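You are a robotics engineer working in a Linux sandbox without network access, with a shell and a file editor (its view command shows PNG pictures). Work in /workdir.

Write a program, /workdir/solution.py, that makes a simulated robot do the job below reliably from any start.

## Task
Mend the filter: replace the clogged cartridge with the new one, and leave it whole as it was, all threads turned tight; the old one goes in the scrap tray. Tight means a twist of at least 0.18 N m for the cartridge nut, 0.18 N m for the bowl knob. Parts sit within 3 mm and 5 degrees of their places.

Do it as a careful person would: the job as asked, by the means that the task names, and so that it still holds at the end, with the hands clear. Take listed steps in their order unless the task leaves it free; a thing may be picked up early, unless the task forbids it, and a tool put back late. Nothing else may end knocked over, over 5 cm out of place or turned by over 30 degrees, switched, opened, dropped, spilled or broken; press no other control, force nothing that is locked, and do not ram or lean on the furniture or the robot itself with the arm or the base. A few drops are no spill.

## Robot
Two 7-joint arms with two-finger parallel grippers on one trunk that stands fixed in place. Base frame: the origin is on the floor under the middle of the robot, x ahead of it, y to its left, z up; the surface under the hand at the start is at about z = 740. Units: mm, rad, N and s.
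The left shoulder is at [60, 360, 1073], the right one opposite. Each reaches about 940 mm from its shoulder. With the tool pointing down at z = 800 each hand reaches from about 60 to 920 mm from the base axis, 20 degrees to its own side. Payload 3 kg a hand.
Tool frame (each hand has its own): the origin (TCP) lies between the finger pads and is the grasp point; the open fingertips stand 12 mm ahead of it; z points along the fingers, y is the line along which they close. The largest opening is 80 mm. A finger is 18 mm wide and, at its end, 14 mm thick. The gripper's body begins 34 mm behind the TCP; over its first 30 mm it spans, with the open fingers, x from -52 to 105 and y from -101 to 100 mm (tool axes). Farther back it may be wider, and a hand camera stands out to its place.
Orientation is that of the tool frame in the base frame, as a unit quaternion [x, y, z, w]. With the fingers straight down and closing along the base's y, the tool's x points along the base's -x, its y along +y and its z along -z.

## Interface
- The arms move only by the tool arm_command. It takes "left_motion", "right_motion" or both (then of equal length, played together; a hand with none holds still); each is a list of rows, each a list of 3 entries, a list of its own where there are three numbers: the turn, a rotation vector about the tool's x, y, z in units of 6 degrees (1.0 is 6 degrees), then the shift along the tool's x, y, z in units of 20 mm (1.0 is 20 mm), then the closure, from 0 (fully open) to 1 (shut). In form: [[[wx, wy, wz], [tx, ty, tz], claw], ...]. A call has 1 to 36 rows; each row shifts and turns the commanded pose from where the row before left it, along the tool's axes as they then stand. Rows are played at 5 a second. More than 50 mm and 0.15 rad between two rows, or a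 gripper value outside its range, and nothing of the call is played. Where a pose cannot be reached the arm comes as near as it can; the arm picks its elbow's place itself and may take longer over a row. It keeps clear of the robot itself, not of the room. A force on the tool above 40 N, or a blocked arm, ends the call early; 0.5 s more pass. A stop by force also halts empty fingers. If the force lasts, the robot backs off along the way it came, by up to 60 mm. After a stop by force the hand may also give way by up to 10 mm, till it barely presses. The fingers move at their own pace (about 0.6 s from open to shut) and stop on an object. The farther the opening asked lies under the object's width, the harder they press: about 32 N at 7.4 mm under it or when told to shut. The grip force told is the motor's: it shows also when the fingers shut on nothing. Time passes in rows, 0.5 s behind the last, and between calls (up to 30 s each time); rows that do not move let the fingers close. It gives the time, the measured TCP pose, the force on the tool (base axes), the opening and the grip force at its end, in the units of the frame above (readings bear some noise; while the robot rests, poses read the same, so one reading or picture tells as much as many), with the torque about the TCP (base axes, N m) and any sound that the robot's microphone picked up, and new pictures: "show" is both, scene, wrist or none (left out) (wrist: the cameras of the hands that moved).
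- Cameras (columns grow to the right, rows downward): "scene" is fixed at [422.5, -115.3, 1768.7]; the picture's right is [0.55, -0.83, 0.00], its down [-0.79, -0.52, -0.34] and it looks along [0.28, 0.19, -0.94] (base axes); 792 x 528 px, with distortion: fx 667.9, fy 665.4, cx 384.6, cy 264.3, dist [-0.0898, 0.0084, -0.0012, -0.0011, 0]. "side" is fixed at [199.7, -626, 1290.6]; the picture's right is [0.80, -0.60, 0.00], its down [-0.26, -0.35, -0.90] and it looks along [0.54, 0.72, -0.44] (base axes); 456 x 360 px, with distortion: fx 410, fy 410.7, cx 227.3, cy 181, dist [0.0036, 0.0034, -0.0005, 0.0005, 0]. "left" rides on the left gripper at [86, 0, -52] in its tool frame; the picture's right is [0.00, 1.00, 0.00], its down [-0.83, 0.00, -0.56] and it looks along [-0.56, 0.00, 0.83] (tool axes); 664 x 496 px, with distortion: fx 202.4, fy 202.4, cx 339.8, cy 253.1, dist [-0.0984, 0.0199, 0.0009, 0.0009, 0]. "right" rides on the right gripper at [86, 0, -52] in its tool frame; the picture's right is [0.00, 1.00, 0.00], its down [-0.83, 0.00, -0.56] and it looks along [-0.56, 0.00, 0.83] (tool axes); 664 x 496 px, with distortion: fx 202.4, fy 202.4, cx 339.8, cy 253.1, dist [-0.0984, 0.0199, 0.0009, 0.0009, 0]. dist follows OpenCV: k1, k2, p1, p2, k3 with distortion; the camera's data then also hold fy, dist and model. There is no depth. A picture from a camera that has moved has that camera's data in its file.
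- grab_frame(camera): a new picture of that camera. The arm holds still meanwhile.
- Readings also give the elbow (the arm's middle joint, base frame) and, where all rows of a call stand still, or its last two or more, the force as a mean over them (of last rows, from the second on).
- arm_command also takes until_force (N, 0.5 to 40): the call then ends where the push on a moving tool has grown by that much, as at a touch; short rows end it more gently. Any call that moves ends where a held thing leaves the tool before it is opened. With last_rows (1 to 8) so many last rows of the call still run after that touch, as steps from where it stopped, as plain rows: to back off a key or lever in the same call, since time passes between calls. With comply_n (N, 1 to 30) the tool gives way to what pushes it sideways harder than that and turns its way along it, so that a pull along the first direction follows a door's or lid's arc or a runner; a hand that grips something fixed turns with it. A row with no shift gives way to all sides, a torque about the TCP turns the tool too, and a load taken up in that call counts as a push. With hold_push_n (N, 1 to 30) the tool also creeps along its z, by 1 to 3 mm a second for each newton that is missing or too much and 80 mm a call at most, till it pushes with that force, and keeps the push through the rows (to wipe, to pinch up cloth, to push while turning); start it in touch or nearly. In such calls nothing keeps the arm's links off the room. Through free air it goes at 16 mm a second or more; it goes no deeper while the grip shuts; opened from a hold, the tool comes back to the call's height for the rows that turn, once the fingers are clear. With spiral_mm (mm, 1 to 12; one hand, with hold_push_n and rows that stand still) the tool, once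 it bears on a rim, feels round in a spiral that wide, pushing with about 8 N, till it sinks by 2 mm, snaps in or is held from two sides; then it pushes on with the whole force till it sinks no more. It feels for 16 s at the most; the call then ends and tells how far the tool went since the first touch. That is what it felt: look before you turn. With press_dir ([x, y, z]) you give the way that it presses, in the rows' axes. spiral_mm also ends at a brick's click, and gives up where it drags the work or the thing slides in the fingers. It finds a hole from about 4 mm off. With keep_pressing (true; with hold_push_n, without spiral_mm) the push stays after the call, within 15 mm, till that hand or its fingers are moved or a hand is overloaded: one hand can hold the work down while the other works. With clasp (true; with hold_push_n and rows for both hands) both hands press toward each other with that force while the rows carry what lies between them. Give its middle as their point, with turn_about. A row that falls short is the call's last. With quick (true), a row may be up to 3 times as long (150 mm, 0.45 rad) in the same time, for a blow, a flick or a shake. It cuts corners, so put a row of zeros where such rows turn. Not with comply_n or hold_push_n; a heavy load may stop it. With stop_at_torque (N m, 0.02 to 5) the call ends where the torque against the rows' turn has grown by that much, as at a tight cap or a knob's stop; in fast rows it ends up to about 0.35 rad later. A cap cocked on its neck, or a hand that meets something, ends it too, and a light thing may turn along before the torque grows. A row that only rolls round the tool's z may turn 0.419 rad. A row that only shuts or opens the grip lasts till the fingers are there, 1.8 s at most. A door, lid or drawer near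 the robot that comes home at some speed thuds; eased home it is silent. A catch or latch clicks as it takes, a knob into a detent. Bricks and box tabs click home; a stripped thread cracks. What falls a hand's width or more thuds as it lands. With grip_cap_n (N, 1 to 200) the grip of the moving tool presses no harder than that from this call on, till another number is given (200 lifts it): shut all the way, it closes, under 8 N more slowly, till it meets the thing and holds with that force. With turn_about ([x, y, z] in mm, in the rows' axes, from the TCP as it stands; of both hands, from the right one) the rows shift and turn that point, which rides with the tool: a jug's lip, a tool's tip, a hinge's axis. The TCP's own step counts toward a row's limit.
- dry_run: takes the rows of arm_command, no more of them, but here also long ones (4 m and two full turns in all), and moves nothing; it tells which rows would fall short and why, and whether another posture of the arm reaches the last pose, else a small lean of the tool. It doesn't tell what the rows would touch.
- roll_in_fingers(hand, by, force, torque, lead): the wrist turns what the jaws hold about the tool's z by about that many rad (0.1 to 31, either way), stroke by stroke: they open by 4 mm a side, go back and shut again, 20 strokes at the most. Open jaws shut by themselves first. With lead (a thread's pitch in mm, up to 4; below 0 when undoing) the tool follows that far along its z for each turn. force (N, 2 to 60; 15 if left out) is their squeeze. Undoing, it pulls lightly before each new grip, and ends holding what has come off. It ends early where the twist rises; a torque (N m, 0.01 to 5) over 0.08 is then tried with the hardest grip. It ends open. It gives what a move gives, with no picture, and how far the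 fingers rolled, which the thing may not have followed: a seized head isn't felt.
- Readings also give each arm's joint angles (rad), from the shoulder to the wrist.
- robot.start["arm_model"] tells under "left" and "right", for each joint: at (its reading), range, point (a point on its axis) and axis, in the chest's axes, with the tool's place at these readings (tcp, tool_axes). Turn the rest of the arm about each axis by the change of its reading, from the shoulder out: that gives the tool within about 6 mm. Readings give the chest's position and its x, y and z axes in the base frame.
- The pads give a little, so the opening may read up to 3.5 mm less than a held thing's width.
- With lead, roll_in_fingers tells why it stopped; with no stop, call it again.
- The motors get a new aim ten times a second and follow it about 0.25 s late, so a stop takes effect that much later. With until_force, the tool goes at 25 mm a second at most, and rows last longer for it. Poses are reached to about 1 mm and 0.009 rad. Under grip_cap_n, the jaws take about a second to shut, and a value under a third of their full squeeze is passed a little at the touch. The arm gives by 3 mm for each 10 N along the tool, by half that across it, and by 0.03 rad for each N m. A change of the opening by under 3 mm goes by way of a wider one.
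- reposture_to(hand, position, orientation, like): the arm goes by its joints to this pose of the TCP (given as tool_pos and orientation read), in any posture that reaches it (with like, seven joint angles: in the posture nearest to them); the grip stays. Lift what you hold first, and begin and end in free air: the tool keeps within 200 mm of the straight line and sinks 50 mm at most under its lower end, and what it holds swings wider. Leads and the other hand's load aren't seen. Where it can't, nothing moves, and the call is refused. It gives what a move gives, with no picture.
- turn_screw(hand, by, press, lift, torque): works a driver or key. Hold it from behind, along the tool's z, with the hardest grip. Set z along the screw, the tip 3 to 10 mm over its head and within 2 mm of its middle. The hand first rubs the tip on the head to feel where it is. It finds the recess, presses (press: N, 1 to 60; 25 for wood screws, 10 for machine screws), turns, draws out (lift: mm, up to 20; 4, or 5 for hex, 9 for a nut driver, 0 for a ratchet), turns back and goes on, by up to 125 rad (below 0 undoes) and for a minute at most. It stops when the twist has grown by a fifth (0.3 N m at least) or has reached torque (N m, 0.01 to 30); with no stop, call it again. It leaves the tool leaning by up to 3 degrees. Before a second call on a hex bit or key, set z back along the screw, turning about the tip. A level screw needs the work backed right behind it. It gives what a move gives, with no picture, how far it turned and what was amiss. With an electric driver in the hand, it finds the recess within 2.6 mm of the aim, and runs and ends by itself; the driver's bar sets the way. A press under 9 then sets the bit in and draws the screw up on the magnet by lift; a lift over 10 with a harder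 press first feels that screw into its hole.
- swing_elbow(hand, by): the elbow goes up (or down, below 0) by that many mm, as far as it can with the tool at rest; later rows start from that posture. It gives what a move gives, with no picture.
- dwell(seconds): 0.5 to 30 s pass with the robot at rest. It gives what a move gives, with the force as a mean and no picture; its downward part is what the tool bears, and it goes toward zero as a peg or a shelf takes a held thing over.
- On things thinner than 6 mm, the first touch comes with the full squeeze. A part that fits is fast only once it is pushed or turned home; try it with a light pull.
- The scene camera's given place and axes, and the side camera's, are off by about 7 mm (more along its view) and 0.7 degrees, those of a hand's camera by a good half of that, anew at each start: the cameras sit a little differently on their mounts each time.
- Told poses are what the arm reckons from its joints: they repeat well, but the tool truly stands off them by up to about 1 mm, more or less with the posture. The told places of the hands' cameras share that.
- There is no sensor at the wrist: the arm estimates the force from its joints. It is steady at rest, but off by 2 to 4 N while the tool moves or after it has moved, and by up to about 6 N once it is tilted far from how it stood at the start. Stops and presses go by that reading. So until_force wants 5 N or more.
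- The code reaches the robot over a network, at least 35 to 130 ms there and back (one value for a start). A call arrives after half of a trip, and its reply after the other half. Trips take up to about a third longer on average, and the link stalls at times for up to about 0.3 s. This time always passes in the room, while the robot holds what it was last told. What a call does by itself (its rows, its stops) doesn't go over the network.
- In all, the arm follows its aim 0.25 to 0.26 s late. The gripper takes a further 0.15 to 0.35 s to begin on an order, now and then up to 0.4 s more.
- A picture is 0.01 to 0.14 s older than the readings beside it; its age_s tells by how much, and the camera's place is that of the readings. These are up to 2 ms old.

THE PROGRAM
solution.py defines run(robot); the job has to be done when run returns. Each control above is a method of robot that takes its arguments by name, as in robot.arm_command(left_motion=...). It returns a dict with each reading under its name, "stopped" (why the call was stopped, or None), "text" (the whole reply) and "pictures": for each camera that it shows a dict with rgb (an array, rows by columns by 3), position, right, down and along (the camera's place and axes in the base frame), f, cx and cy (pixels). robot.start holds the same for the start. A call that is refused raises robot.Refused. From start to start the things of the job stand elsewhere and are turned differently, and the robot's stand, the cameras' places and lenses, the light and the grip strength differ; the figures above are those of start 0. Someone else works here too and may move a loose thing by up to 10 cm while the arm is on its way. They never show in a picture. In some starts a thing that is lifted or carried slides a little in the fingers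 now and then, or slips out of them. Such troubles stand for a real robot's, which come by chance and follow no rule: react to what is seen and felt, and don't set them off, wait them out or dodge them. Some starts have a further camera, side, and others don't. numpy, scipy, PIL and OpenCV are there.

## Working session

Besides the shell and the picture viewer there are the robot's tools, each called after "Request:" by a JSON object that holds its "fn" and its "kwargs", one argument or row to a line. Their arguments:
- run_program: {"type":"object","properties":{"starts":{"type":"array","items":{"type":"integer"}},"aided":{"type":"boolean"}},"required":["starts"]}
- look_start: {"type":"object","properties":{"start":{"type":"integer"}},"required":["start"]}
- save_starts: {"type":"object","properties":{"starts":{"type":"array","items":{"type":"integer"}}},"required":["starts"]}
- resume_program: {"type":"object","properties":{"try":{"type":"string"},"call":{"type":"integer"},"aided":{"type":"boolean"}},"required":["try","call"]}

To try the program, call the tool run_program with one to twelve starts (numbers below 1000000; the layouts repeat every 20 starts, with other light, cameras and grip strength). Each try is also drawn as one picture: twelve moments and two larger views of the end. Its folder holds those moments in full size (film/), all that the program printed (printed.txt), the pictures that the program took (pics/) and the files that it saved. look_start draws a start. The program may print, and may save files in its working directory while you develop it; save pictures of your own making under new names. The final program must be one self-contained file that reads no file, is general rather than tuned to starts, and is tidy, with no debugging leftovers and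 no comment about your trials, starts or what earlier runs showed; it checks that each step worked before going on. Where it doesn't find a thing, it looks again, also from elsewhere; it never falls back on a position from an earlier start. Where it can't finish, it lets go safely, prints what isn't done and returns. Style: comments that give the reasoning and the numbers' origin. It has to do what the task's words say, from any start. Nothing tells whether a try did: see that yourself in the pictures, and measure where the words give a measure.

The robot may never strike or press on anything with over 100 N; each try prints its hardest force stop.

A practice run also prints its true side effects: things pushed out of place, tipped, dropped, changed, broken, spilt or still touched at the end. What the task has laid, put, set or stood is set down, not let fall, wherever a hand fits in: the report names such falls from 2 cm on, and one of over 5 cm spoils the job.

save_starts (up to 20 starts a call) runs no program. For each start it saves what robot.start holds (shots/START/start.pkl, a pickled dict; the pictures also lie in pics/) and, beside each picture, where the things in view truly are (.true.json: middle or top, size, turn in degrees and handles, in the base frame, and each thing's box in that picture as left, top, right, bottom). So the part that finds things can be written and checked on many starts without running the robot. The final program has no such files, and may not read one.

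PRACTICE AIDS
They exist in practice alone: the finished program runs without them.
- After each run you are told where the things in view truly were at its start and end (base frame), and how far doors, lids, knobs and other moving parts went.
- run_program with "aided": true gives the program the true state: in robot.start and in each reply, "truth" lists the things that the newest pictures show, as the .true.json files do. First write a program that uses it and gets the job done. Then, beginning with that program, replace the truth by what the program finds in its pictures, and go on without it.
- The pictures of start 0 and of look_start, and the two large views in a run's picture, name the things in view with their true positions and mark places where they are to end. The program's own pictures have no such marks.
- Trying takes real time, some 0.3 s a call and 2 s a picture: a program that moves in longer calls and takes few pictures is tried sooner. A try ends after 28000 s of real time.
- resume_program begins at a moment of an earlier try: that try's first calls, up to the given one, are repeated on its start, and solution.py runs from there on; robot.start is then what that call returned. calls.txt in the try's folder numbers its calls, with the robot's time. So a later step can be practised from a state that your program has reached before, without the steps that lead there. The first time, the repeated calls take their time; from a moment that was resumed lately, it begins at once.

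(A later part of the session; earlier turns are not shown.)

Request:
{"fn": "run_program", "kwargs": {
  "starts": [2,3,4,5,6,7,8,9,10,12,13,18],
  "aided": true
}}

```text
start 2: the program ran to its end; ended at 29 s after 20 calls; force stops 0; side effects: none; picture: runs/013_start2/film.png
truly, at the start (base frame, mm): new cartridge middle [699.0, 123.0, 766.0], turned -84.0 degrees; filter bowl middle [650.0, -80.0, 818.0], turned -90.0 degrees; cartridge nut middle [650.0, -80.0, 830.0], turned -90.0 degrees; bowl knob middle [650.0, -80.0, 879.0], turned -90.0 degrees; clogged cartridge middle [650.0, -80.0, 796.0], turned -90.0 degrees; scrap tray top [655.0, -360.0, 744.0], turned -90.0 degrees; scrap tray middle [655.0, -360.0, 757.0], turned -90.0 degrees
truly, at the end (base frame, mm): new cartridge middle [699.0, 123.0, 766.0], turned -84.0 degrees; filter bowl middle [650.0, -80.0, 818.0], turned -90.0 degrees; cartridge nut middle [650.0, -80.0, 830.0], turned -90.0 degrees; bowl knob middle [650.0, -80.0, 879.0], turned -90.0 degrees; clogged cartridge middle [650.0, -80.0, 796.0], turned -90.0 degrees; scrap tray top [655.0, -360.0, 744.0], turned -90.0 degrees; scrap tray middle [655.0, -360.0, 757.0], turned -90.0 degrees
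                                                                                                                                                                                                                                                                                                                                                                                                                                                                                                                                                                                                                                                                                                                                                                                                                                                                                                                                                                                                                                                                                                                                                                                                                                                                                                                                                                                                                                                                                                                                                                                                                                                                                                                                                                                                                                                                                                                                                                                                                                                                                                                                                                                                                                                                                                                                                                                                                                                                                                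                              NOT DONE: the views of the filter do not agree
cpu 2.5672396419999997

start 3: the program ran to its end; ended at 1105 s after 259 calls; force stops 0; side effects: none; picture: runs/013_start3/film.png
truly, at the start (base frame, mm): new cartridge middle [677.0, 25.0, 766.0], turned 155.0 degrees; filter bowl middle [650.0, -80.0, 818.0], turned -90.0 degrees; cartridge nut middle [650.0, -80.0, 830.0], turned -90.0 degrees; bowl knob middle [650.0, -80.0, 879.0], turned -90.0 degrees; clogged cartridge middle [650.0, -80.0, 796.0], turned -90.0 degrees; scrap tray top [655.0, -360.0, 744.0], turned -90.0 degrees; scrap tray middle [655.0, -360.0, 757.0], turned -90.0 degrees
truly, at the end (base frame, mm): new cartridge middle [650.0, -80.0, 796.0], turned 147.0 degrees; filter bowl middle [650.0, -80.0, 818.0], turned -90.0 degrees; cartridge nut middle [650.0, -80.0, 830.0], turned 111.0 degrees; bowl knob middle [650.0, -80.0, 879.0], turned 115.0 degrees; clogged cartridge middle [654.0, -357.0, 770.0], turned -116.0 degrees; scrap tray top [655.0, -360.0, 744.0], turned -90.0 degrees; scrap tray middle [655.0, -360.0, 757.0], turned -90.0 degrees
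                                                                                                                                                                                                                                                                                                                                                                                                                                                                                                                                                                                                                                                                                                                                                                                                                                                                                                                                                                                                                                                                                                                                                                                                                                                                                                                                                                                                                                                                                                                                                                                                                                                                                                                                                                                                                                                                                                                                                                                                                                                                                                                                                                                                                                                                                                                                                                                                                                                                                                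                                                                               DONE
cpu 10.81007207

start 4: the program ran to its end; ended at 1142 s after 250 calls; force stops 0; side effects: none; picture: runs/013_start4/film.png
truly, at the start (base frame, mm): new cartridge middle [587.0, 195.0, 766.0], turned -139.0 degrees; filter bowl middle [600.0, -30.0, 818.0], turned -90.0 degrees; cartridge nut middle [600.0, -30.0, 830.0], turned -90.0 degrees; bowl knob middle [600.0, -30.0, 879.0], turned -90.0 degrees; clogged cartridge middle [600.0, -30.0, 796.0], turned -90.0 degrees; scrap tray top [605.0, -310.0, 744.0], turned -90.0 degrees; scrap tray middle [605.0, -310.0, 757.0], turned -90.0 degrees; filter leaflet middle [877.0, -72.0, 873.0], turned -88.0 degrees
truly, at the end (base frame, mm): new cartridge middle [599.0, -29.0, 796.0], turned -152.0 degrees; filter bowl middle [599.0, -31.0, 818.0], turned -91.0 degrees; cartridge nut middle [600.0, -30.0, 830.0], turned 135.0 degrees; bowl knob middle [600.0, -30.0, 879.0], turned 130.0 degrees; clogged cartridge middle [604.0, -306.0, 770.0], turned -110.0 degrees; scrap tray top [605.0, -310.0, 744.0], turned -90.0 degrees; scrap tray middle [605.0, -310.0, 757.0], turned -90.0 degrees
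                                                                                                                                                                                                                                                                                                                                                                                                                                                                                                                                                                                                                                                                                                                                                                                                                                                                                                                                                                                                                                                                                                                                                                                                                                                                                                                                                                                                                                                                                                                                                                                                                                                                                                                                                                                                                                                                                                                                                                                                                                                                                                                                                                                                                                                                                                                                                                                                                                                                                                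                                                                              DONE
cpu 10.841363926

start 5: the program ran to its end; ended at 562 s after 105 calls; force stops 2, the hardest at 58 N; side effects: none; picture: runs/013_start5/film.png
truly, at the start (base frame, mm): new cartridge middle [649.0, 105.0, 766.0], turned -140.0 degrees; filter bowl middle [700.0, -80.0, 818.0], turned -90.0 degrees; cartridge nut middle [700.0, -80.0, 830.0], turned -90.0 degrees; bowl knob middle [700.0, -80.0, 879.0], turned -90.0 degrees; clogged cartridge middle [700.0, -80.0, 796.0], turned -90.0 degrees; scrap tray top [705.0, -360.0, 744.0], turned -90.0 degrees; scrap tray middle [705.0, -360.0, 757.0], turned -90.0 degrees
truly, at the end (base frame, mm): new cartridge middle [649.0, 105.0, 766.0], turned -140.0 degrees; filter bowl middle [527.0, -171.0, 788.0], turned -91.0 degrees; cartridge nut middle [514.0, 44.0, 748.0], turned -34.0 degrees; bowl knob middle [598.0, -245.0, 753.0], turned 148.0 degrees; clogged cartridge middle [700.0, -80.0, 796.0], turned -88.0 degrees; scrap tray top [705.0, -360.0, 744.0], turned -90.0 degrees; filter leaflet middle [999.0, -80.0, 873.0], turned -104.0 degrees; scrap tray middle [705.0, -360.0, 757.0], turned -90.0 degrees
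 yl -2.38 0.682 F [-1.1, -1.5, -0.7] Mz 0.11 op 5.4 38.7 q67 [0.003, -2.784] stops so far: 1, the hardest at 58 N | stopped in row 9 (right hand): the force on the tool passed its limit at 58 N (the readings are from after the stop); the commanded pose is now the measured one
        T: clogged cartridge [700.0, -80.0, 796.0] yaw -88.0 tilt 0
NOT DONE: the clogged cartridge has slipped out of the fingers
103 grab_frame ['left']
104 grab_frame ['right']
105 [562.5] arm_ [2] r p [698.8, -80.3, 878.1] yl -2.37 0.673 F [0.2, -1.0, -0.9] Mz -0.18 op 5.4 39.1 q67 [0.017, -2.793] stops so far: 2, the hardest at 58 N | stopped in row 2 (right hand): the force on the tool passed its limit at 42 N (the readings are from after the stop); the commanded pose is now the measured one
CRASH Traceback (most recent call last):
  File "solution.py", line 864, in run
    job.scrap()
    ~~~~~~~~~^^
  File "solution.py", line 839, in scrap
    self.lift_off(hand, OLD)
    ~~~~~~~~~~~~~^^^^^^^^^^^
  File "solution.py", line 774, in lift_off
    hand.rise(hand.position[2] + OVER - hand.foot[2], step=12)
    ~~~~~~~~~^^^^^^^^^^^^^^^^^^^^^^^^^^^^^^^^^^^^^^^^^^^^^^^^^
  File "solution.py", line 466, in rise
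    self.go((at(self.aim, z), self.yaw, self.lean), step=step)
    ~~~~~~~^^^^^^^^^^^^^^^^^^^^^^^^^^^^^^^^^^^^^^^^^^^^^^^^^^^
  File "solution.py", line 457, in go
    if self.play(list(self.rows(poses, step, 0.13))):
       ~~~~~~~~~^^^^^^^^^^^^^^^^^^^^^^^^^^^^^^^^^^^^
  File "solution.py", line 444, in play
    self.note(reply, aims[-1] if followed else None)
    ~~~~~~~~~^^^^^^^^^^^^^^^^^^^^^^^^^^^^^^^^^^^^^^^
  File "solution.py", line 413, in note
    raise Slipped(f"the {part.name} has slipped out of the fingers")
<run_path>.Slipped: the clogged cartridge has slipped out of the fingers

During handling of the above exception, another exception occurred:

Traceback (most recent call last):
  File "solution.py", line 925, in run
    _run(_Spy(robot))
    ~~~~^^^^^^^^^^^^^
  File "solution.py", line 874, in run
    job.rest(hand)
    ~~~~~~~~^^^^^^
  File "solution.py", line 673, in rest
    hand.rise(OVER + 30)
    ~~~~~~~~~^^^^^^^^^^^
  File "solution.py", line 466, in rise
    self.go((at(self.aim, z), self.yaw, self.lean), step=step)
    ~~~~~~~^^^^^^^^^^^^^^^^^^^^^^^^^^^^^^^^^^^^^^^^^^^^^^^^^^^
  File "solution.py", line 458, in go
    raise Trouble(f"the {self.side} hand was stopped on its way")
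<run_path>.Trouble: the right hand was stopped on its way

cpu 5.447257444

start 6: the program ran to its end; ended at 1040 s after 245 calls; force stops 0; side effects: none; picture: runs/013_start6/film.png
truly, at the start (base frame, mm): new cartridge middle [820.0, 229.0, 766.0], turned -99.0 degrees; filter bowl middle [750.0, 20.0, 818.0], turned -90.0 degrees; cartridge nut middle [750.0, 20.0, 830.0], turned -90.0 degrees; bowl knob middle [750.0, 20.0, 879.0], turned -90.0 degrees; clogged cartridge middle [750.0, 20.0, 796.0], turned -90.0 degrees; scrap tray top [755.0, -260.0, 744.0], turned -90.0 degrees; scrap tray middle [755.0, -260.0, 757.0], turned -90.0 degrees
truly, at the end (base frame, mm): new cartridge middle [750.0, 21.0, 796.0], turned -114.0 degrees; filter bowl middle [751.0, 20.0, 818.0], turned -90.0 degrees; cartridge nut middle [750.0, 20.0, 830.0], turned 112.0 degrees; bowl knob middle [750.0, 20.0, 879.0], turned 116.0 degrees; clogged cartridge middle [756.0, -259.0, 770.0], turned -88.0 degrees; scrap tray top [755.0, -260.0, 744.0], turned -90.0 degrees
                                                                                                                                                                                                                                                                                                                                                                                                                                                                                                                                                                                                                                                                                                                                                                                                                                                                                                                                                                                                                                                                                                                                                                                                                                                                                                                             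                                                                                                                                                                                                                                                                                                                                                                                                                                                                                                                                                                                                                                                                                                                                                                                                                                                                                                                                                                                                                                                                                                                                                                                                                                                 DONE
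cpu 10.667164242

start 7: the program ran to its end; ended at 610 s after 147 calls; force stops 0; side effects: none; picture: runs/013_start7/film.png
truly, at the start (base frame, mm): new cartridge middle [763.0, 67.0, 766.0], turned -159.0 degrees; filter bowl middle [700.0, -80.0, 818.0], turned -90.0 degrees; cartridge nut middle [700.0, -80.0, 830.0], turned -90.0 degrees; bowl knob middle [700.0, -80.0, 879.0], turned -90.0 degrees; clogged cartridge middle [700.0, -80.0, 796.0], turned -90.0 degrees; scrap tray top [705.0, -360.0, 744.0], turned -90.0 degrees
truly, at the end (base frame, mm): new cartridge middle [700.0, -79.0, 796.0], turned -166.0 degrees; filter bowl middle [532.0, -180.0, 788.0], turned -93.0 degrees; cartridge nut middle [544.0, 36.0, 748.0], turned 143.0 degrees; bowl knob middle [605.0, -250.0, 753.0], turned 150.0 degrees; clogged cartridge middle [706.0, -358.0, 770.0], turned -114.0 degrees; scrap tray top [705.0, -360.0, 744.0], turned -90.0 degrees; filter leaflet middle [968.0, -61.0, 873.0], turned -102.0 degrees; scrap tray middle [705.0, -360.0, 757.0], turned -90.0 degrees
8, 36.4, 756.7] yl -0.02 0.002 F [-0.2, 0.1, 1.7] Mz -0.05 op 28.5 32.7 q67 [0.812, 0.124] 
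143 grab_frame ['right']
   ## grip cartridge nut [544.6  36.4 740. ] [-0.2 -0.4  0. ] 0.73
144 [609.1] arm_ [2] r p [544.3, 36.0, 776.9] yl -0.02 -0.000 F [0.6, 0.5, 0.5] Mz 0.02 op 18.7 0.1 q67 [0.834, 0.133] 
        T: cartridge nut [543.0, 36.0, 748.0] yaw 143.0 tilt 0 rel [-1.3, 0.0, -28.9]
NOT DONE: the cartridge nut has slipped out of the fingers
145 grab_frame ['left']
        T: cartridge nut [544.0, 36.0, 748.0] yaw 143.0 tilt 0
146 grab_frame ['right']
147 [610.3] arm_ [6] r p [544.5, 36.3, 781.1] yl -0.02 -0.002 F [-0.9, -0.5, 1.5] Mz -0.13 op 0.0 25.6 q67 [0.84, 0.133] stopped in row 2 (right hand): the held thing left the tool; the commanded pose is now the measured one
CRASH Traceback (most recent call last):
  File "solution.py", line 867, in run
    job.put_on(job.right, part)
    ~~~~~~~~~~^^^^^^^^^^^^^^^^^
  File "solution.py", line 849, in put_on
    self.pick_up(hand, part)
    ~~~~~~~~~~~~^^^^^^^^^^^^
  File "solution.py", line 715, in pick_up
    hand.rise(hand.position[2] + 20, step=10)
    ~~~~~~~~~^^^^^^^^^^^^^^^^^^^^^^^^^^^^^^^^
  File "solution.py", line 466, in rise
    self.go((at(self.aim, z), self.yaw, self.lean), step=step)
    ~~~~~~~^^^^^^^^^^^^^^^^^^^^^^^^^^^^^^^^^^^^^^^^^^^^^^^^^^^
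  File "solution.py", line 457, in go
    if self.play(list(self.rows(poses, step, 0.13))):
       ~~~~~~~~~^^^^^^^^^^^^^^^^^^^^^^^^^^^^^^^^^^^^
  File "solution.py", line 444, in play
    self.note(reply, aims[-1] if followed else None)
    ~~~~~~~~~^^^^^^^^^^^^^^^^^^^^^^^^^^^^^^^^^^^^^^^
  File "solution.py", line 413, in note
    raise Slipped(f"the {part.name} has slipped out of the fingers")
<run_path>.Slipped: the cartridge nut has slipped out of the fingers

During handling of the above exception, another exception occurred:

Traceback (most recent call last):
  File "solution.py", line 925, in run
    _run(_Spy(robot))
    ~~~~^^^^^^^^^^^^^
  File "solution.py", line 874, in run
    job.rest(hand)
    ~~~~~~~~^^^^^^
  File "solution.py", line 673, in rest
    hand.rise(OVER + 30)
    ~~~~~~~~~^^^^^^^^^^^
  File "solution.py", line 466, in rise
    self.go((at(self.aim, z), self.yaw, self.lean), step=step)
    ~~~~~~~^^^^^^^^^^^^^^^^^^^^^^^^^^^^^^^^^^^^^^^^^^^^^^^^^^^
  File "solution.py", line 458, in go
    raise Trouble(f"the {self.side} hand was stopped on its way")
<run_path>.Trouble: the right hand was stopped on its way

cpu 7.392240238

start 8: the program ran to its end; ended at 1074 s after 253 calls; force stops 0; side effects: none; picture: runs/013_start8/film.png
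truly, at the start (base frame, mm): new cartridge middle [698.0, 46.0, 766.0], turned -52.0 degrees; filter bowl middle [750.0, -80.0, 818.0], turned -90.0 degrees; cartridge nut middle [750.0, -80.0, 830.0], turned -90.0 degrees; bowl knob middle [750.0, -80.0, 879.0], turned -90.0 degrees; clogged cartridge middle [750.0, -80.0, 796.0], turned -90.0 degrees; scrap tray top [755.0, -360.0, 744.0], turned -90.0 degrees; scrap tray middle [755.0, -360.0, 757.0], turned -90.0 degrees
truly, at the end (base frame, mm): new cartridge middle [751.0, -80.0, 796.0], turned -37.0 degrees; filter bowl middle [751.0, -80.0, 818.0], turned -89.0 degrees; cartridge nut middle [750.0, -80.0, 830.0], turned -114.0 degrees; bowl knob middle [750.0, -80.0, 879.0], turned 118.0 degrees; clogged cartridge middle [757.0, -358.0, 770.0], turned -101.0 degrees; scrap tray top [755.0, -360.0, 744.0], turned -90.0 degrees
                                                                                                                                                                                                                                                                                                                                                                                                                                                                                                                                                                                                                                                                                                                                                                                                                                                                                                                                                                                                                                                                                                                                                                                                                                                                                                                                                                                                                                                                                                                                            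                                                                                                                                                                                                                                                                                                                                                                                                                                                                                                                                                                                                                                                                                                                                                                                                                                                                                                                                                                                                                            DONE
cpu 10.908407343999999

start 9: the program ran to its end; ended at 598 s after 149 calls; force stops 0; side effects: none; picture: runs/013_start9/film.png
truly, at the start (base frame, mm): new cartridge middle [515.0, 290.0, 766.0], turned -89.0 degrees; filter bowl middle [550.0, 70.0, 818.0], turned -90.0 degrees; cartridge nut middle [550.0, 70.0, 830.0], turned -90.0 degrees; bowl knob middle [550.0, 70.0, 879.0], turned -90.0 degrees; clogged cartridge middle [550.0, 70.0, 796.0], turned -90.0 degrees; scrap tray top [555.0, -210.0, 744.0], turned -90.0 degrees; scrap tray middle [555.0, -210.0, 757.0], turned -90.0 degrees; filter leaflet middle [804.0, -9.0, 873.0], turned -97.0 degrees
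truly, at the end (base frame, mm): new cartridge middle [551.0, 71.0, 796.0], turned -111.0 degrees; filter bowl middle [375.0, -13.0, 788.0], turned -90.0 degrees; cartridge nut middle [476.0, 262.0, 748.0], turned 166.0 degrees; bowl knob middle [439.0, -91.0, 753.0], turned 164.0 degrees; clogged cartridge middle [552.0, -210.0, 770.0], turned -109.0 degrees; scrap tray top [555.0, -210.0, 744.0], turned -90.0 degrees; scrap tray middle [555.0, -210.0, 757.0], turned -90.0 degrees
                                                                                                                                                                                                                                                                                                                                                                                                                                                                                                                                                                                                                                                                                                                                                                                                                                                                                                                                                                                                                                                                                                                                                                                                                                                                                                                                                                                                                                                                                                                                                                                                                                                                                                                                                                                                                                                                                                                                                                                      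                                                                                                                                                                                                                                                                                                                                                                                                                                                                                                                                            NOT DONE: the cartridge nut is not where it stood
cpu 7.547963287

start 10: the program ran to its end; ended at 601 s after 139 calls; force stops 0; side effects: none; picture: runs/013_start10/film.png
truly, at the start (base frame, mm): new cartridge middle [595.0, 359.0, 766.0], turned 100.0 degrees; filter bowl middle [650.0, 20.0, 818.0], turned -90.0 degrees; cartridge nut middle [650.0, 20.0, 830.0], turned -90.0 degrees; bowl knob middle [650.0, 20.0, 879.0], turned -90.0 degrees; clogged cartridge middle [650.0, 20.0, 796.0], turned -90.0 degrees; scrap tray top [655.0, -260.0, 744.0], turned -90.0 degrees; scrap tray middle [655.0, -260.0, 757.0], turned -90.0 degrees
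truly, at the end (base frame, mm): new cartridge middle [650.0, 20.0, 796.0], turned 126.0 degrees; filter bowl middle [479.0, -76.0, 788.0], turned -88.0 degrees; cartridge nut middle [496.0, 140.0, 748.0], turned 162.0 degrees; bowl knob middle [554.0, -150.0, 753.0], turned 159.0 degrees; clogged cartridge middle [653.0, -259.0, 770.0], turned -63.0 degrees; scrap tray top [655.0, -260.0, 744.0], turned -90.0 degrees; scrap tray middle [655.0, -260.0, 757.0], turned -90.0 degrees
] yl 2.26 0.696 F [0.5, -1.3, 0.4] Mz -0.11 op 79.6 0.1 q67 [0.23, -2.428] 
135 grab_frame ['left']
   ## on stud new cartridge -0.8 0.83
136 [593.9] arm_ [3] l p [649.8, 19.2, 932.2] yl 2.26 0.698 F [0.7, -1.4, 2.2] Mz -0.24 op 79.6 0.0 q67 [0.293, -2.623] 
137 [600.4] arm_ [33] l p [420.5, 277.5, 1014.3] yl -1.81 0.156 F [0.7, -1.3, 1.2] Mz 0.11 op 79.6 0.2 q67 [1.154, -0.979] the left forearm leant on something, up to 70 N | hardest press of base, trunk or arm so far: 66 N | stops so far: 1 | stopped in row 20 (left hand): the arm was blocked; the commanded pose is now the measured one
NOT DONE: the left hand was stopped on its way
138 grab_frame ['left']
139 [601.4] arm_ [15] l p [412.2, 287.5, 1018.0] yl -1.73 0.137 F [-3.0, -1.3, 0.1] Mz 0.09 op 79.6 0.0 q67 [1.18, -0.923] the left forearm leant on something, up to 46 N | hardest press of base, trunk or arm so far: 66 N | stops so far: 2 | stopped in row 3 (left hand): the arm was blocked (forearm on something outside); the commanded pose is now the measured one
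CRASH Traceback (most recent call last):
  File "solution.py", line 867, in run
    job.put_on(job.right, part)
    ~~~~~~~~~~^^^^^^^^^^^^^^^^^
  File "solution.py", line 849, in put_on
    self.pick_up(hand, part)
    ~~~~~~~~~~~~^^^^^^^^^^^^
  File "solution.py", line 704, in pick_up
    yaw = self.stance(hand, part, self.feet[part])
  File "solution.py", line 636, in stance
    self.rest(self.left if hand is self.right else self.right)
    ~~~~~~~~~^^^^^^^^^^^^^^^^^^^^^^^^^^^^^^^^^^^^^^^^^^^^^^^^^
  File "solution.py", line 674, in rest
    hand.go((place, np.clip(hand.yaw, -1.2, 1.2), 0), (place, 0, 0))
    ~~~~~~~^^^^^^^^^^^^^^^^^^^^^^^^^^^^^^^^^^^^^^^^^^^^^^^^^^^^^^^^^
  File "solution.py", line 458, in go
    raise Trouble(f"the {self.side} hand was stopped on its way")
<run_path>.Trouble: the left hand was stopped on its way

During handling of the above exception, another exception occurred:

Traceback (most recent call last):
  File "solution.py", line 925, in run
    _run(_Spy(robot))
    ~~~~^^^^^^^^^^^^^
  File "solution.py", line 874, in run
    job.rest(hand)
    ~~~~~~~~^^^^^^
  File "solution.py", line 674, in rest
    hand.go((place, np.clip(hand.yaw, -1.2, 1.2), 0), (place, 0, 0))
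    ~~~~~~~^^^^^^^^^^^^^^^^^^^^^^^^^^^^^^^^^^^^^^^^^^^^^^^^^^^^^^^^^
  File "solution.py", line 458, in go
    raise Trouble(f"the {self.side} hand was stopped on its way")
<run_path>.Trouble: the left hand was stopped on its way

cpu 7.026954485

start 12: the program ran to its end; ended at 631 s after 153 calls; force stops 0; side effects: none; picture: runs/013_start12/film.png
truly, at the start (base frame, mm): new cartridge middle [649.0, 87.0, 766.0], turned 129.0 degrees; filter bowl middle [550.0, -30.0, 818.0], turned -90.0 degrees; cartridge nut middle [550.0, -30.0, 830.0], turned -90.0 degrees; bowl knob middle [550.0, -30.0, 879.0], turned -90.0 degrees; clogged cartridge middle [550.0, -30.0, 796.0], turned -90.0 degrees; scrap tray top [555.0, -310.0, 744.0], turned -90.0 degrees; scrap tray middle [555.0, -310.0, 757.0], turned -90.0 degrees
truly, at the end (base frame, mm): new cartridge middle [550.0, -29.0, 796.0], turned 115.0 degrees; filter bowl middle [387.0, -140.0, 788.0], turned -86.0 degrees; cartridge nut middle [385.0, 75.0, 748.0], turned 167.0 degrees; bowl knob middle [465.0, -206.0, 753.0], turned 167.0 degrees; clogged cartridge middle [554.0, -309.0, 770.0], turned -118.0 degrees; scrap tray top [555.0, -310.0, 744.0], turned -90.0 degrees; scrap tray middle [555.0, -310.0, 757.0], turned -90.0 degrees
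                                                                                                                                                                                                                                                                                                                                                                                                                                                                                                                                                                                                                                                                                                                                                                                                                                                                                                                                                                                                                                                                                                                                                                                                                                                                                                                                                                                                                                                                                                                                                                                                                                                                                                                                                                                                                                                                                                                                                                                                                                                                                                                                                                                                                                                                                                                                                                                                                                                                                                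                         NOT DONE: the cartridge nut has slipped out of the fingers
cpu 7.726790405

start 13: the program ran to its end; ended at 40 s after 29 calls; force stops 0; side effects: none; picture: runs/013_start13/film.png
truly, at the start (base frame, mm): new cartridge middle [462.0, -31.0, 766.0], turned 83.0 degrees; filter bowl middle [550.0, -80.0, 818.0], turned -90.0 degrees; cartridge nut middle [550.0, -80.0, 830.0], turned -90.0 degrees; bowl knob middle [550.0, -80.0, 879.0], turned -90.0 degrees; clogged cartridge middle [550.0, -80.0, 796.0], turned -90.0 degrees; scrap tray top [555.0, -360.0, 744.0], turned -90.0 degrees; scrap tray middle [555.0, -360.0, 757.0], turned -90.0 degrees
truly, at the end (base frame, mm): new cartridge middle [462.0, -31.0, 766.0], turned 83.0 degrees; filter bowl middle [550.0, -80.0, 818.0], turned -90.0 degrees; cartridge nut middle [550.0, -80.0, 830.0], turned -90.0 degrees; bowl knob middle [550.0, -80.0, 879.0], turned -90.0 degrees; clogged cartridge middle [550.0, -80.0, 796.0], turned -90.0 degrees; scrap tray top [555.0, -360.0, 744.0], turned -90.0 degrees; scrap tray middle [555.0, -360.0, 757.0], turned -90.0 degrees
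                                                                                                                                                                                                                                                                                                                                                                                                                                                                                                                                                                                                                                                                                                                                                                                                                                                                                                                                                                                                                                                                                                                                                                                                                                                                                                                                                                                                                                                                                                                                                                                                                                                                                                                                                                                                                                                                                                                                                                                                                                                                                                                                                                                                                                                                                                                                                                                                                                                                                                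                              NOT DONE: the left hand was stopped on its way
cpu 2.7322572750000003

start 18: the program ran to its end; ended at 32 s after 20 calls; force stops 0; side effects: none; picture: runs/013_start18/film.png
truly, at the start (base frame, mm): new cartridge middle [551.0, 126.0, 766.0], turned 43.0 degrees; filter bowl middle [700.0, 70.0, 818.0], turned -90.0 degrees; cartridge nut middle [700.0, 70.0, 830.0], turned -90.0 degrees; bowl knob middle [700.0, 70.0, 879.0], turned -90.0 degrees; clogged cartridge middle [700.0, 70.0, 796.0], turned -90.0 degrees; scrap tray top [705.0, -210.0, 744.0], turned -90.0 degrees; scrap tray middle [705.0, -210.0, 757.0], turned -90.0 degrees
truly, at the end (base frame, mm): new cartridge middle [551.0, 126.0, 766.0], turned 43.0 degrees; filter bowl middle [700.0, 70.0, 818.0], turned -90.0 degrees; cartridge nut middle [700.0, 70.0, 830.0], turned -90.0 degrees; bowl knob middle [700.0, 70.0, 879.0], turned -90.0 degrees; clogged cartridge middle [700.0, 70.0, 796.0], turned -90.0 degrees; scrap tray top [705.0, -210.0, 744.0], turned -90.0 degrees
                                                                                                                                                                                                                                                                                                                                                                                                                                                                                                                                                                                                                                                                                                                                                                                                                                                                                                                                                                                                                                                                                                                                                                                                                                                                                                         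                                                                                                                                                                                                                                                                                                                                                                                                                                                                                                                                                                                                                                                                                                                                                                                                                                                                                                                                                                                                                                                                                                                                                                                                                            NOT DONE: the views of the filter do not agree
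cpu 2.716514108
```

```bash
cd /workdir; for s in 5 7 12; do echo == $s; grep -B12 -m1 'NOT DONE' runs/013_start$s/printed.txt | cut -c1-260; done;  for s in 10 13; do echo == $s; grep -E ' l p |stance left' runs/013_start$s/printed.txt | tail -12 | cut -c1-330; done; echo == 9; grep -B8 -m1 'NOT DONE' runs/013_start9/printed.txt | cut -c1-200
```

```text
== 5
95 [546.3] arm_ [5] r p [514.0, 43.4, 917.3] yl 0.02 0.004 F [-0.6, 0.7, -0.9] Mz 0.01 op 80.0 0.1 q67 [0.787, 0.73] 
96 [553.7] arm_ [34] r p [699.6, -80.4, 844.0] yl -2.37 0.709 F [-1.9, 0.2, 0.9] Mz -0.08 op 80.0 0.1 q67 [-0.138, -2.717] 
97 grab_frame ['right']
   ## on stud clogged cartridge -0.2 0.79
98 [555.8] arm_ [7, 7.0] r p [698.9, -79.5, 811.3] yl -2.37 0.701 F [-0.5, 0.2, 0.6] Mz -0.06 op 80.0 0.0 q67 [-0.208, -2.674] 
99 [557.5] arm_ [1] r p [698.9, -79.5, 811.2] yl -2.37 0.701 F [-0.7, 0.7, 1.5] Mz -0.05 op 54.4 38.9 q67 [-0.208, -2.676] 
100 grab_frame ['right']
   ## grip clogged cartridge [698.7 -80.1 770. ] [-0.58  0.17  0.  ] 0.78
101 [559.0] arm_ [4] r p [699.1, -80.2, 821.1] yl -2.37 0.701 F [0.2, 0.8, -1.6] Mz -0.07 op 54.4 39.0 q67 [-0.182, -2.681] 
        T: clogged cartridge [700.0, -80.0, 806.0] yaw -90.0 tilt 0 rel [0.9, 0.2, -15.1]
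102 [561.3] arm_ [11] r p [698.8, -80.4, 878.1] yl -2.38 0.682 F [-1.1, -1.5, -0.7] Mz 0.11 op 5.4 38.7 q67 [0.003, -2.784] stops so far: 1, the hardest at 58 N | stopped in row 9 (right hand): the force on the tool passed its limit at 58 N (the readings are f
        T: clogged cartridge [700.0, -80.0, 796.0] yaw -88.0 tilt 0
NOT DONE: the clogged cartridge has slipped out of the fingers
== 7
137 [602.2] arm_ [16] r p [544.3, 36.7, 906.2] yl -0.02 0.000 F [-1.7, 0.5, 1.7] Mz -0.16 op 53.4 0.1 q67 [0.991, 0.222] 
138 grab_frame ['right']
   ## locate cartridge nut [544.8  35.2 740. ] 0.85
139 [604.1] arm_ [5] r p [545.6, 35.1, 778.0] yl -0.02 0.000 F [-0.4, -0.1, 2.3] Mz 0.15 op 53.4 0.1 q67 [0.827, 0.129] 
140 grab_frame ['right']
   ## locate cartridge nut [544.8  36.8 740. ] 0.87
141 [606.1] arm_ [5, 7.0] r p [544.7, 36.3, 756.6] yl -0.02 0.000 F [1.3, -0.9, 1.6] Mz 0.24 op 53.4 0.0 q67 [0.805, 0.119] 
142 [608.0] arm_ [1] r p [544.8, 36.4, 756.7] yl -0.02 0.002 F [-0.2, 0.1, 1.7] Mz -0.05 op 28.5 32.7 q67 [0.812, 0.124] 
143 grab_frame ['right']
   ## grip cartridge nut [544.6  36.4 740. ] [-0.2 -0.4  0. ] 0.73
144 [609.1] arm_ [2] r p [544.3, 36.0, 776.9] yl -0.02 -0.000 F [0.6, 0.5, 0.5] Mz 0.02 op 18.7 0.1 q67 [0.834, 0.133] 
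        T: cartridge nut [543.0, 36.0, 748.0] yaw 143.0 tilt 0 rel [-1.3, 0.0, -28.9]
NOT DONE: the cartridge nut has slipped out of the fingers
== 12
140 grab_frame ['right']
   ## locate cartridge nut [387.8  76.  740. ] 0.88
141 [620.9] arm_ [5, 7.0] r p [388.1, 75.8, 757.3] yl 0.02 0.002 F [-1.5, -3.4, -0.6] Mz 0.21 op 53.6 0.1 q67 [0.391, 1.14] 
142 [622.1] arm_ [1] r p [388.1, 75.7, 757.4] yl 0.02 0.002 F [-2.4, -1.7, -1.4] Mz 0.16 op 27.6 35.0 q67 [0.391, 1.14] 
143 grab_frame ['right']
   ## grip cartridge nut [386.7  75.3 740. ] [-1.1 -0.7  0. ] 0.75
144 [623.4] arm_ [3] r p [388.2, 76.8, 776.8] yl 0.02 0.000 F [-0.2, -1.8, -3.4] Mz -0.07 op 27.6 35.0 q67 [0.433, 1.129] 
        T: cartridge nut [387.0, 77.0, 768.0] yaw 169.0 tilt 0 rel [-1.2, 0.2, -8.8]
        T: cartridge nut [387.0, 77.0, 768.0] yaw 168.0 tilt 0
   ## stance right cartridge nut -0.01 0.0 0.01
146 [625.4] arm_ [5] r p [387.6, 76.2, 920.0] yl 0.02 0.000 F [-1.8, -0.4, -0.2] Mz 0.04 op 0.0 27.0 q67 [0.717, 0.993] stopped in row 5 (right hand): the held thing left the tool; the commanded pose is now the measured one
        T: cartridge nut [385.0, 75.0, 748.0] yaw 167.0 tilt 0
NOT DONE: the cartridge nut has slipped out of the fingers
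== 10
   ## stance left new cartridge -4.02 2.01 0.54
125 [569.3] arm_ [5] l p [594.6, 359.1, 944.8] yl 1.80 0.700 F [1.2, -1.0, 0.0] Mz -0.02 op 54.5 26.5 q67 [0.82, 1.063] 
126 [577.1] arm_ [36] l p [638.9, 86.5, 943.5] yl -2.86 0.698 F [0.2, -1.1, 1.7] Mz 0.07 op 54.5 26.3 q67 [0.906, -1.265] 
127 [579.6] arm_ [10] l p [650.1, 19.7, 943.5] yl 2.26 0.696 F [-1.2, -0.9, 1.1] Mz 0.12 op 54.5 26.4 q67 [0.323, -2.642] 
129 [580.6] arm_ [1] l p [650.3, 19.9, 931.0] yl 2.26 0.696 F [0.6, -0.2, 0.9] Mz -0.02 op 54.5 25.7 q67 [0.305, -2.618] 
130 [588.3] arm_ [36, 7.0] l p [650.6, 18.9, 823.0] yl 2.26 0.696 F [0.1, -2.5, 0.5] Mz 0.18 op 54.5 26.6 q67 [0.236, -2.398] 
131 [590.1] arm_ [7, 7.0] l p [650.8, 19.1, 812.1] yl 2.26 0.696 F [-0.2, -2.4, 1.8] Mz 0.21 op 54.5 26.0 q67 [0.229, -2.377] stopped in row 6 (left hand): TOUCH
133 [591.5] arm_ [1] l p [650.8, 19.1, 812.1] yl 2.26 0.696 F [0.0, -2.1, 2.2] Mz 0.19 op 79.6 0.1 q67 [0.229, -2.375] 
134 [592.7] arm_ [3] l p [650.7, 19.0, 843.9] yl 2.26 0.696 F [0.5, -1.3, 0.4] Mz -0.11 op 79.6 0.1 q67 [0.23, -2.428] 
136 [593.9] arm_ [3] l p [649.8, 19.2, 932.2] yl 2.26 0.698 F [0.7, -1.4, 2.2] Mz -0.24 op 79.6 0.0 q67 [0.293, -2.623] 
137 [600.4] arm_ [33] l p [420.5, 277.5, 1014.3] yl -1.81 0.156 F [0.7, -1.3, 1.2] Mz 0.11 op 79.6 0.2 q67 [1.154, -0.979] the left forearm leant on something, up to 70 N | hardest press of base, trunk or arm so far: 66 N | stops so far: 1 | stopped in row 20 (left hand): the arm was blocked; the commanded pose is now the measur
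139 [601.4] arm_ [15] l p [412.2, 287.5, 1018.0] yl -1.73 0.137 F [-3.0, -1.3, 0.1] Mz 0.09 op 79.6 0.0 q67 [1.18, -0.923] the left forearm leant on something, up to 46 N | hardest press of base, trunk or arm so far: 66 N | stops so far: 2 | stopped in row 3 (left hand): the arm was blocked (forearm on something outside); the co
== 13
1 [2.7] arm_ [10] l p [360.0, 349.9, 1039.5] yl -0.00 -0.000 F [-0.6, 0.2, 1.0] Mz -0.01 op 80.1 0.0 q67 [1.094, 0.183] 
   ## stance left clogged cartridge 1.17 1.64 0.52
17 [30.0] arm_ [16] l p [578.6, -16.4, 933.8] yl 1.17 0.699 F [-0.2, 2.5, 0.8] Mz 0.11 op 80.1 0.1 q67 [0.965, 1.089] 
19 [31.4] arm_ [4] l p [550.7, -80.4, 974.7] yl 1.17 0.696 F [0.9, 0.6, 1.8] Mz 0.07 op 80.1 0.1 q67 [0.937, 1.229] 
21 [32.8] arm_ [3] l p [551.0, -80.9, 899.5] yl 1.17 0.703 F [0.3, 2.5, 1.8] Mz 0.25 op 80.1 0.0 q67 [0.846, 1.093] 
23 [33.9] arm_ [2] l p [550.5, -81.2, 932.4] yl 1.17 0.699 F [1.4, 1.4, 0.6] Mz -0.03 op 80.1 0.1 q67 [0.894, 1.161] 
24 [39.3] arm_ [27] l p [360.7, 349.8, 1039.2] yl 0.52 0.002 F [0.7, 0.0, -0.6] Mz 0.11 op 80.1 0.1 q67 [1.096, 0.721] the left forearm leant on something, up to 14 N | stops so far: 1 | stopped in row 24 (left hand): the arm was blocked (forearm on something outside); the commanded pose is now the measured one
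== 9
139 [588.3] arm_ [20] r p [401.6, 201.3, 907.5] yl 0.02 -0.008 F [-0.4, -0.3, -0.6] Mz -0.09 op 53.7 0.0 q67 [0.852, 1.14] 
140 grab_frame ['right']
   ## locate cartridge nut [402.4 200.  740. ] 0.86
141 [590.4] arm_ [5] r p [402.0, 200.2, 779.4] yl 0.02 0.002 F [0.3, -0.5, -1.0] Mz -0.02 op 53.7 0.0 q67 [0.646, 1.173] 
        T: cartridge nut [460.0, 249.0, 748.0] yaw 166.0 tilt 0
142 grab_frame ['right']
        T: cartridge nut [476.0, 262.0, 748.0] yaw 166.0 tilt 0
   ## locate cartridge nut [474.8 260.8 740. ] 0.35
NOT DONE: the cartridge nut is not where it stood
```

```bash
cd /workdir; for s in 3 4 6 8; do echo == $s; sed -n '/stance left new/,$p' runs/013_start$s/printed.txt | grep -E '## (hold|lower|free|twists|turns)|since the first' | cut -c1-200;  grep -m1 -o 'op 3[23].[0-9] [0-9.]*' <(grep -A3 'stance right bowl knob' runs/013_start$s/printed.txt); done
```

```text
== 3
   ## hold new cartridge same 0.71 fit 0.8 0 [ 0.   0.  -2.6] [649.35 -81.32 898.7 ]
   ## lower new cartridge True [-0.23  0.73  7.71]
142 [602.1] arm_ [2, 8, 4] l p [650.5, -79.5, 812.4] yl 1.26 0.711 F [1.3, -0.1, 2.5] Mz -0.28 op 54.0 41.8 q67 [0.702, 1.358] the left tool went since the first touch: [-0.5, 1.7, -7.8] | stopped in 
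   ## lower new cartridge True [ 0.37  0.09 -0.2 ]
   ## hold new cartridge same 0.78 fit 0.79 0 [ 0.12  0.38 -2.  ] [649.75 -78.77 767.8 ]
   ## hold cartridge nut same 0.77 fit 0.77 0 [ 1.2   0.05 -0.8 ] [651.23 -80.26 902.3 ]
   ## lower cartridge nut True [ 0.25  0.24 -0.8 ]
   ## hold cartridge nut same 0.67 fit 0.67 0 [ 0.4   0.01 -0.2 ] [650.43 -80.59 827.3 ]
   ## turns cartridge nut 6.46 the twist at the wrist rose to the torque asked for
   ## free [0.02, -0.05, -0.11, -0.05, -0.01, -0.04]
   ## twists cartridge nut [0.   0.   0.15 0.25 0.38 0.43]
   ## hold filter bowl same 0.7 fit 0.67 0 [-1.4  -0.05  0.  ] [649.23 -80.85 901.91]
   ## lower filter bowl True [0.01 0.13 0.1 ]
   ## hold filter bowl same 0.45 fit 0.48 0.03 [-1.41 -0.05 -1.38] [648.38 -80.76 768.72]
   ## hold bowl knob same 0.37 fit 0.36 0 [ 0.6   0.02 -0.4 ] [650.54 -80.61 901.7 ]
   ## lower bowl knob True [ 0.26  0.21 -0.6 ]
   ## hold bowl knob same 0.37 fit 0.36 0 [ 0.6   0.02 -0.2 ] [650.64 -80.61 871.5 ]
   ## turns bowl knob 6.0 the twist at the wrist rose to the torque asked for
   ## free [0.01, -0.04, -0.16, -0.03, -0.06, -0.09]
   ## twists bowl knob [0.   0.   0.27 0.27 0.3  0.18 0.38 0.28]
op 32.8 41.7
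== 4
   ## hold new cartridge same 0.71 fit 0.77 0 [ 0.   0.  -2.6] [599.73 -30.   899.7 ]
   ## lower new cartridge True [0.84 1.27 0.21]
   ## hold new cartridge same 0.72 fit 0.76 0 [-0.06 -0.19 -2.6 ] [600.63 -28.49 767.61]
   ## hold cartridge nut same 0.76 fit 0.76 0 [-1.2  -0.06  0.4 ] [599.12 -29.49 902.  ]
   ## lower cartridge nut True [ 0.71 -0.14 -0.3 ]
   ## hold cartridge nut same 0.66 fit 0.65 0 [-1.   -0.05 -0.2 ] [599.55 -29.75 827.8 ]
   ## turns cartridge nut 8.26 the twist at the wrist rose to the torque asked for
   ## free [0.19, -0.05, -0.2, -0.04, 0.03, 0.15]
   ## twists cartridge nut [ 0.    0.    0.24  0.08  0.14  0.14  0.12  0.12 -0.03  0.13  0.29  0.41]
   ## hold filter bowl same 0.68 fit 0.68 0 [-2.2 -0.1  0.8] [598.78 -29.81 901.9 ]
   ## lower filter bowl True [1.42 0.25 0.21]
   ## hold filter bowl same 0.44 fit 0.48 0.03 [-3.01 -0.14 -0.61] [598.25 -29.45 769.6 ]
   ## hold bowl knob same 0.42 fit 0.42 0 [0.4  0.02 0.2 ] [600.74 -30.41 902.7 ]
   ## lower bowl knob True [ 0.4  -0.07 -0.5 ]
   ## hold bowl knob same 0.39 fit 0.39 0 [0.  0.  0.4] [600.24 -29.63 872.2 ]
   ## turns bowl knob 6.07 the twist at the wrist rose to the torque asked for
   ## free [-0.04, -0.05, -0.08, -0.13, -0.08, -0.03]
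   ## twists bowl knob [0.   0.   0.42 0.57]
op 33.0 29.0
== 6
   ## hold new cartridge same 0.69 fit 0.81 0 [-0.18  0.08 -3.4 ] [750.33  20.53 898.9 ]
   ## lower new cartridge True [-0.87  0.57 -3.4 ]
   ## hold new cartridge same 0.78 fit 0.77 0 [-0.18  0.08 -1.  ] [748.76  20.89 765.6 ]
   ## hold cartridge nut same 0.76 fit 0.76 0 [ 1.8 -0.  -1.6] [751.43  19.76 900.7 ]
   ## lower cartridge nut True [-0.49  0.72 -0.8 ]
   ## hold cartridge nut same 0.69 fit 0.69 0 [ 1.    0.01 -1.  ] [750.33  20.96 826.5 ]
   ## turns cartridge nut 6.02 the twist at the wrist rose to the torque asked for
   ## free [0.15, 0.13, 0.08, -0.05, -0.05, -0.04]
   ## twists cartridge nut [0.   0.   0.04 0.05 0.14 0.16 0.27 0.37 0.46]
   ## hold filter bowl same 0.67 fit 0.72 0.03 [-0.42  0.   -1.35] [749.42  20.17 900.55]
   ## lower filter bowl True [0.19 1.04 0.1 ]
   ## hold filter bowl same 0.49 fit 0.5 0.03 [-0.22  0.   -1.76] [749.79  21.28 768.34]
   ## hold bowl knob same 0.4 fit 0.41 0 [ 3.   -0.01 -1.  ] [753.48  19.24 900.5 ]
   ## lower bowl knob True [-0.01  0.5   3.1 ]
218 [849.8] arm_ [2, 8, 4] r p [749.4, 20.4, 890.8] yl 0.01 -0.000 F [-3.0, -0.2, 1.0] Mz 0.15 op 32.9 27.3 q67 [1.436, 0.182] the right tool went since the first touch: [0.0, 0.0, 0.0] | stopped in r
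   ## lower bowl knob True [ 0.   0.  -0.7]
   ## hold bowl knob same 0.44 fit 0.44 0 [ 2.2   0.01 -1.  ] [750.71  21.15 870.6 ]
   ## turns bowl knob 6.02 the twist at the wrist rose to the torque asked for
   ## free [0.13, 0.01, 0.03, 0.02, -0.02, -0.01]
   ## twists bowl knob [0.   0.   0.39 0.52]
op 33.1 26.6
== 8
   ## hold new cartridge same 0.79 fit 0.76 0 [ 0.35 -0.2  -1.2 ] [750.53 -79.14 901.1 ]
   ## lower new cartridge True [ 1.01 -0.02  0.4 ]
   ## hold new cartridge same 0.75 fit 0.76 0 [-0.17  0.1  -1.4 ] [751.11 -79.54 769.  ]
   ## hold cartridge nut same 0.71 fit 0.72 0 [ 2.4  -0.04 -1.2 ] [752.65 -80.13 900.6 ]
   ## lower cartridge nut True [ 0.07 -0.06  7.5 ]
152 [650.1] arm_ [2, 8, 4] r p [749.1, -80.0, 844.4] yl -0.02 -0.010 F [0.4, 0.5, 3.1] Mz 0.3 op 28.5 24.9 q67 [1.15, 0.002] the right tool went since the first touch: [-0.5, 0.0, -0.2] | stopped in r
   ## lower cartridge nut True [-0.07  0.   -0.5 ]
   ## hold cartridge nut same 0.7 fit 0.7 0 [ 1.6  -0.03 -1.4 ] [751.18 -79.79 826.4 ]
   ## turns cartridge nut 6.09 the twist at the wrist rose to the torque asked for
   ## free [0.16, 0.17, 0.23, 0.13, 0.06, 0.08]
   ## twists cartridge nut [0.   0.   0.21 0.14 0.05 0.11 0.08 0.12 0.2  0.32 0.47]
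   ## hold filter bowl same 0.76 fit 0.75 0 [ 2.8  -0.05 -2.2 ] [753.37 -80.09 900.3 ]
   ## lower filter bowl True [0.41 0.7  0.3 ]
   ## hold filter bowl same 0.55 fit 0.52 0 [-0.8   0.01  0.  ] [749.89 -78.91 770.3 ]
   ## hold bowl knob same 0.47 fit 0.48 0 [ 1.   -0.01 -0.6 ] [751.26 -78.9  901.6 ]
   ## lower bowl knob True [-0.62  0.11 -0.4 ]
   ## hold bowl knob same 0.48 fit 0.48 0 [ 1.2  -0.01 -0.6 ] [750.86 -79.53 871.3 ]
   ## turns bowl knob 6.0 the twist at the wrist rose to the torque asked for
   ## free [0.06, 0.01, 0.12, 0.08, 0.06, 0.07]
   ## twists bowl knob [0.   0.   0.27 0.35 0.33]
op 32.9 24.8
```

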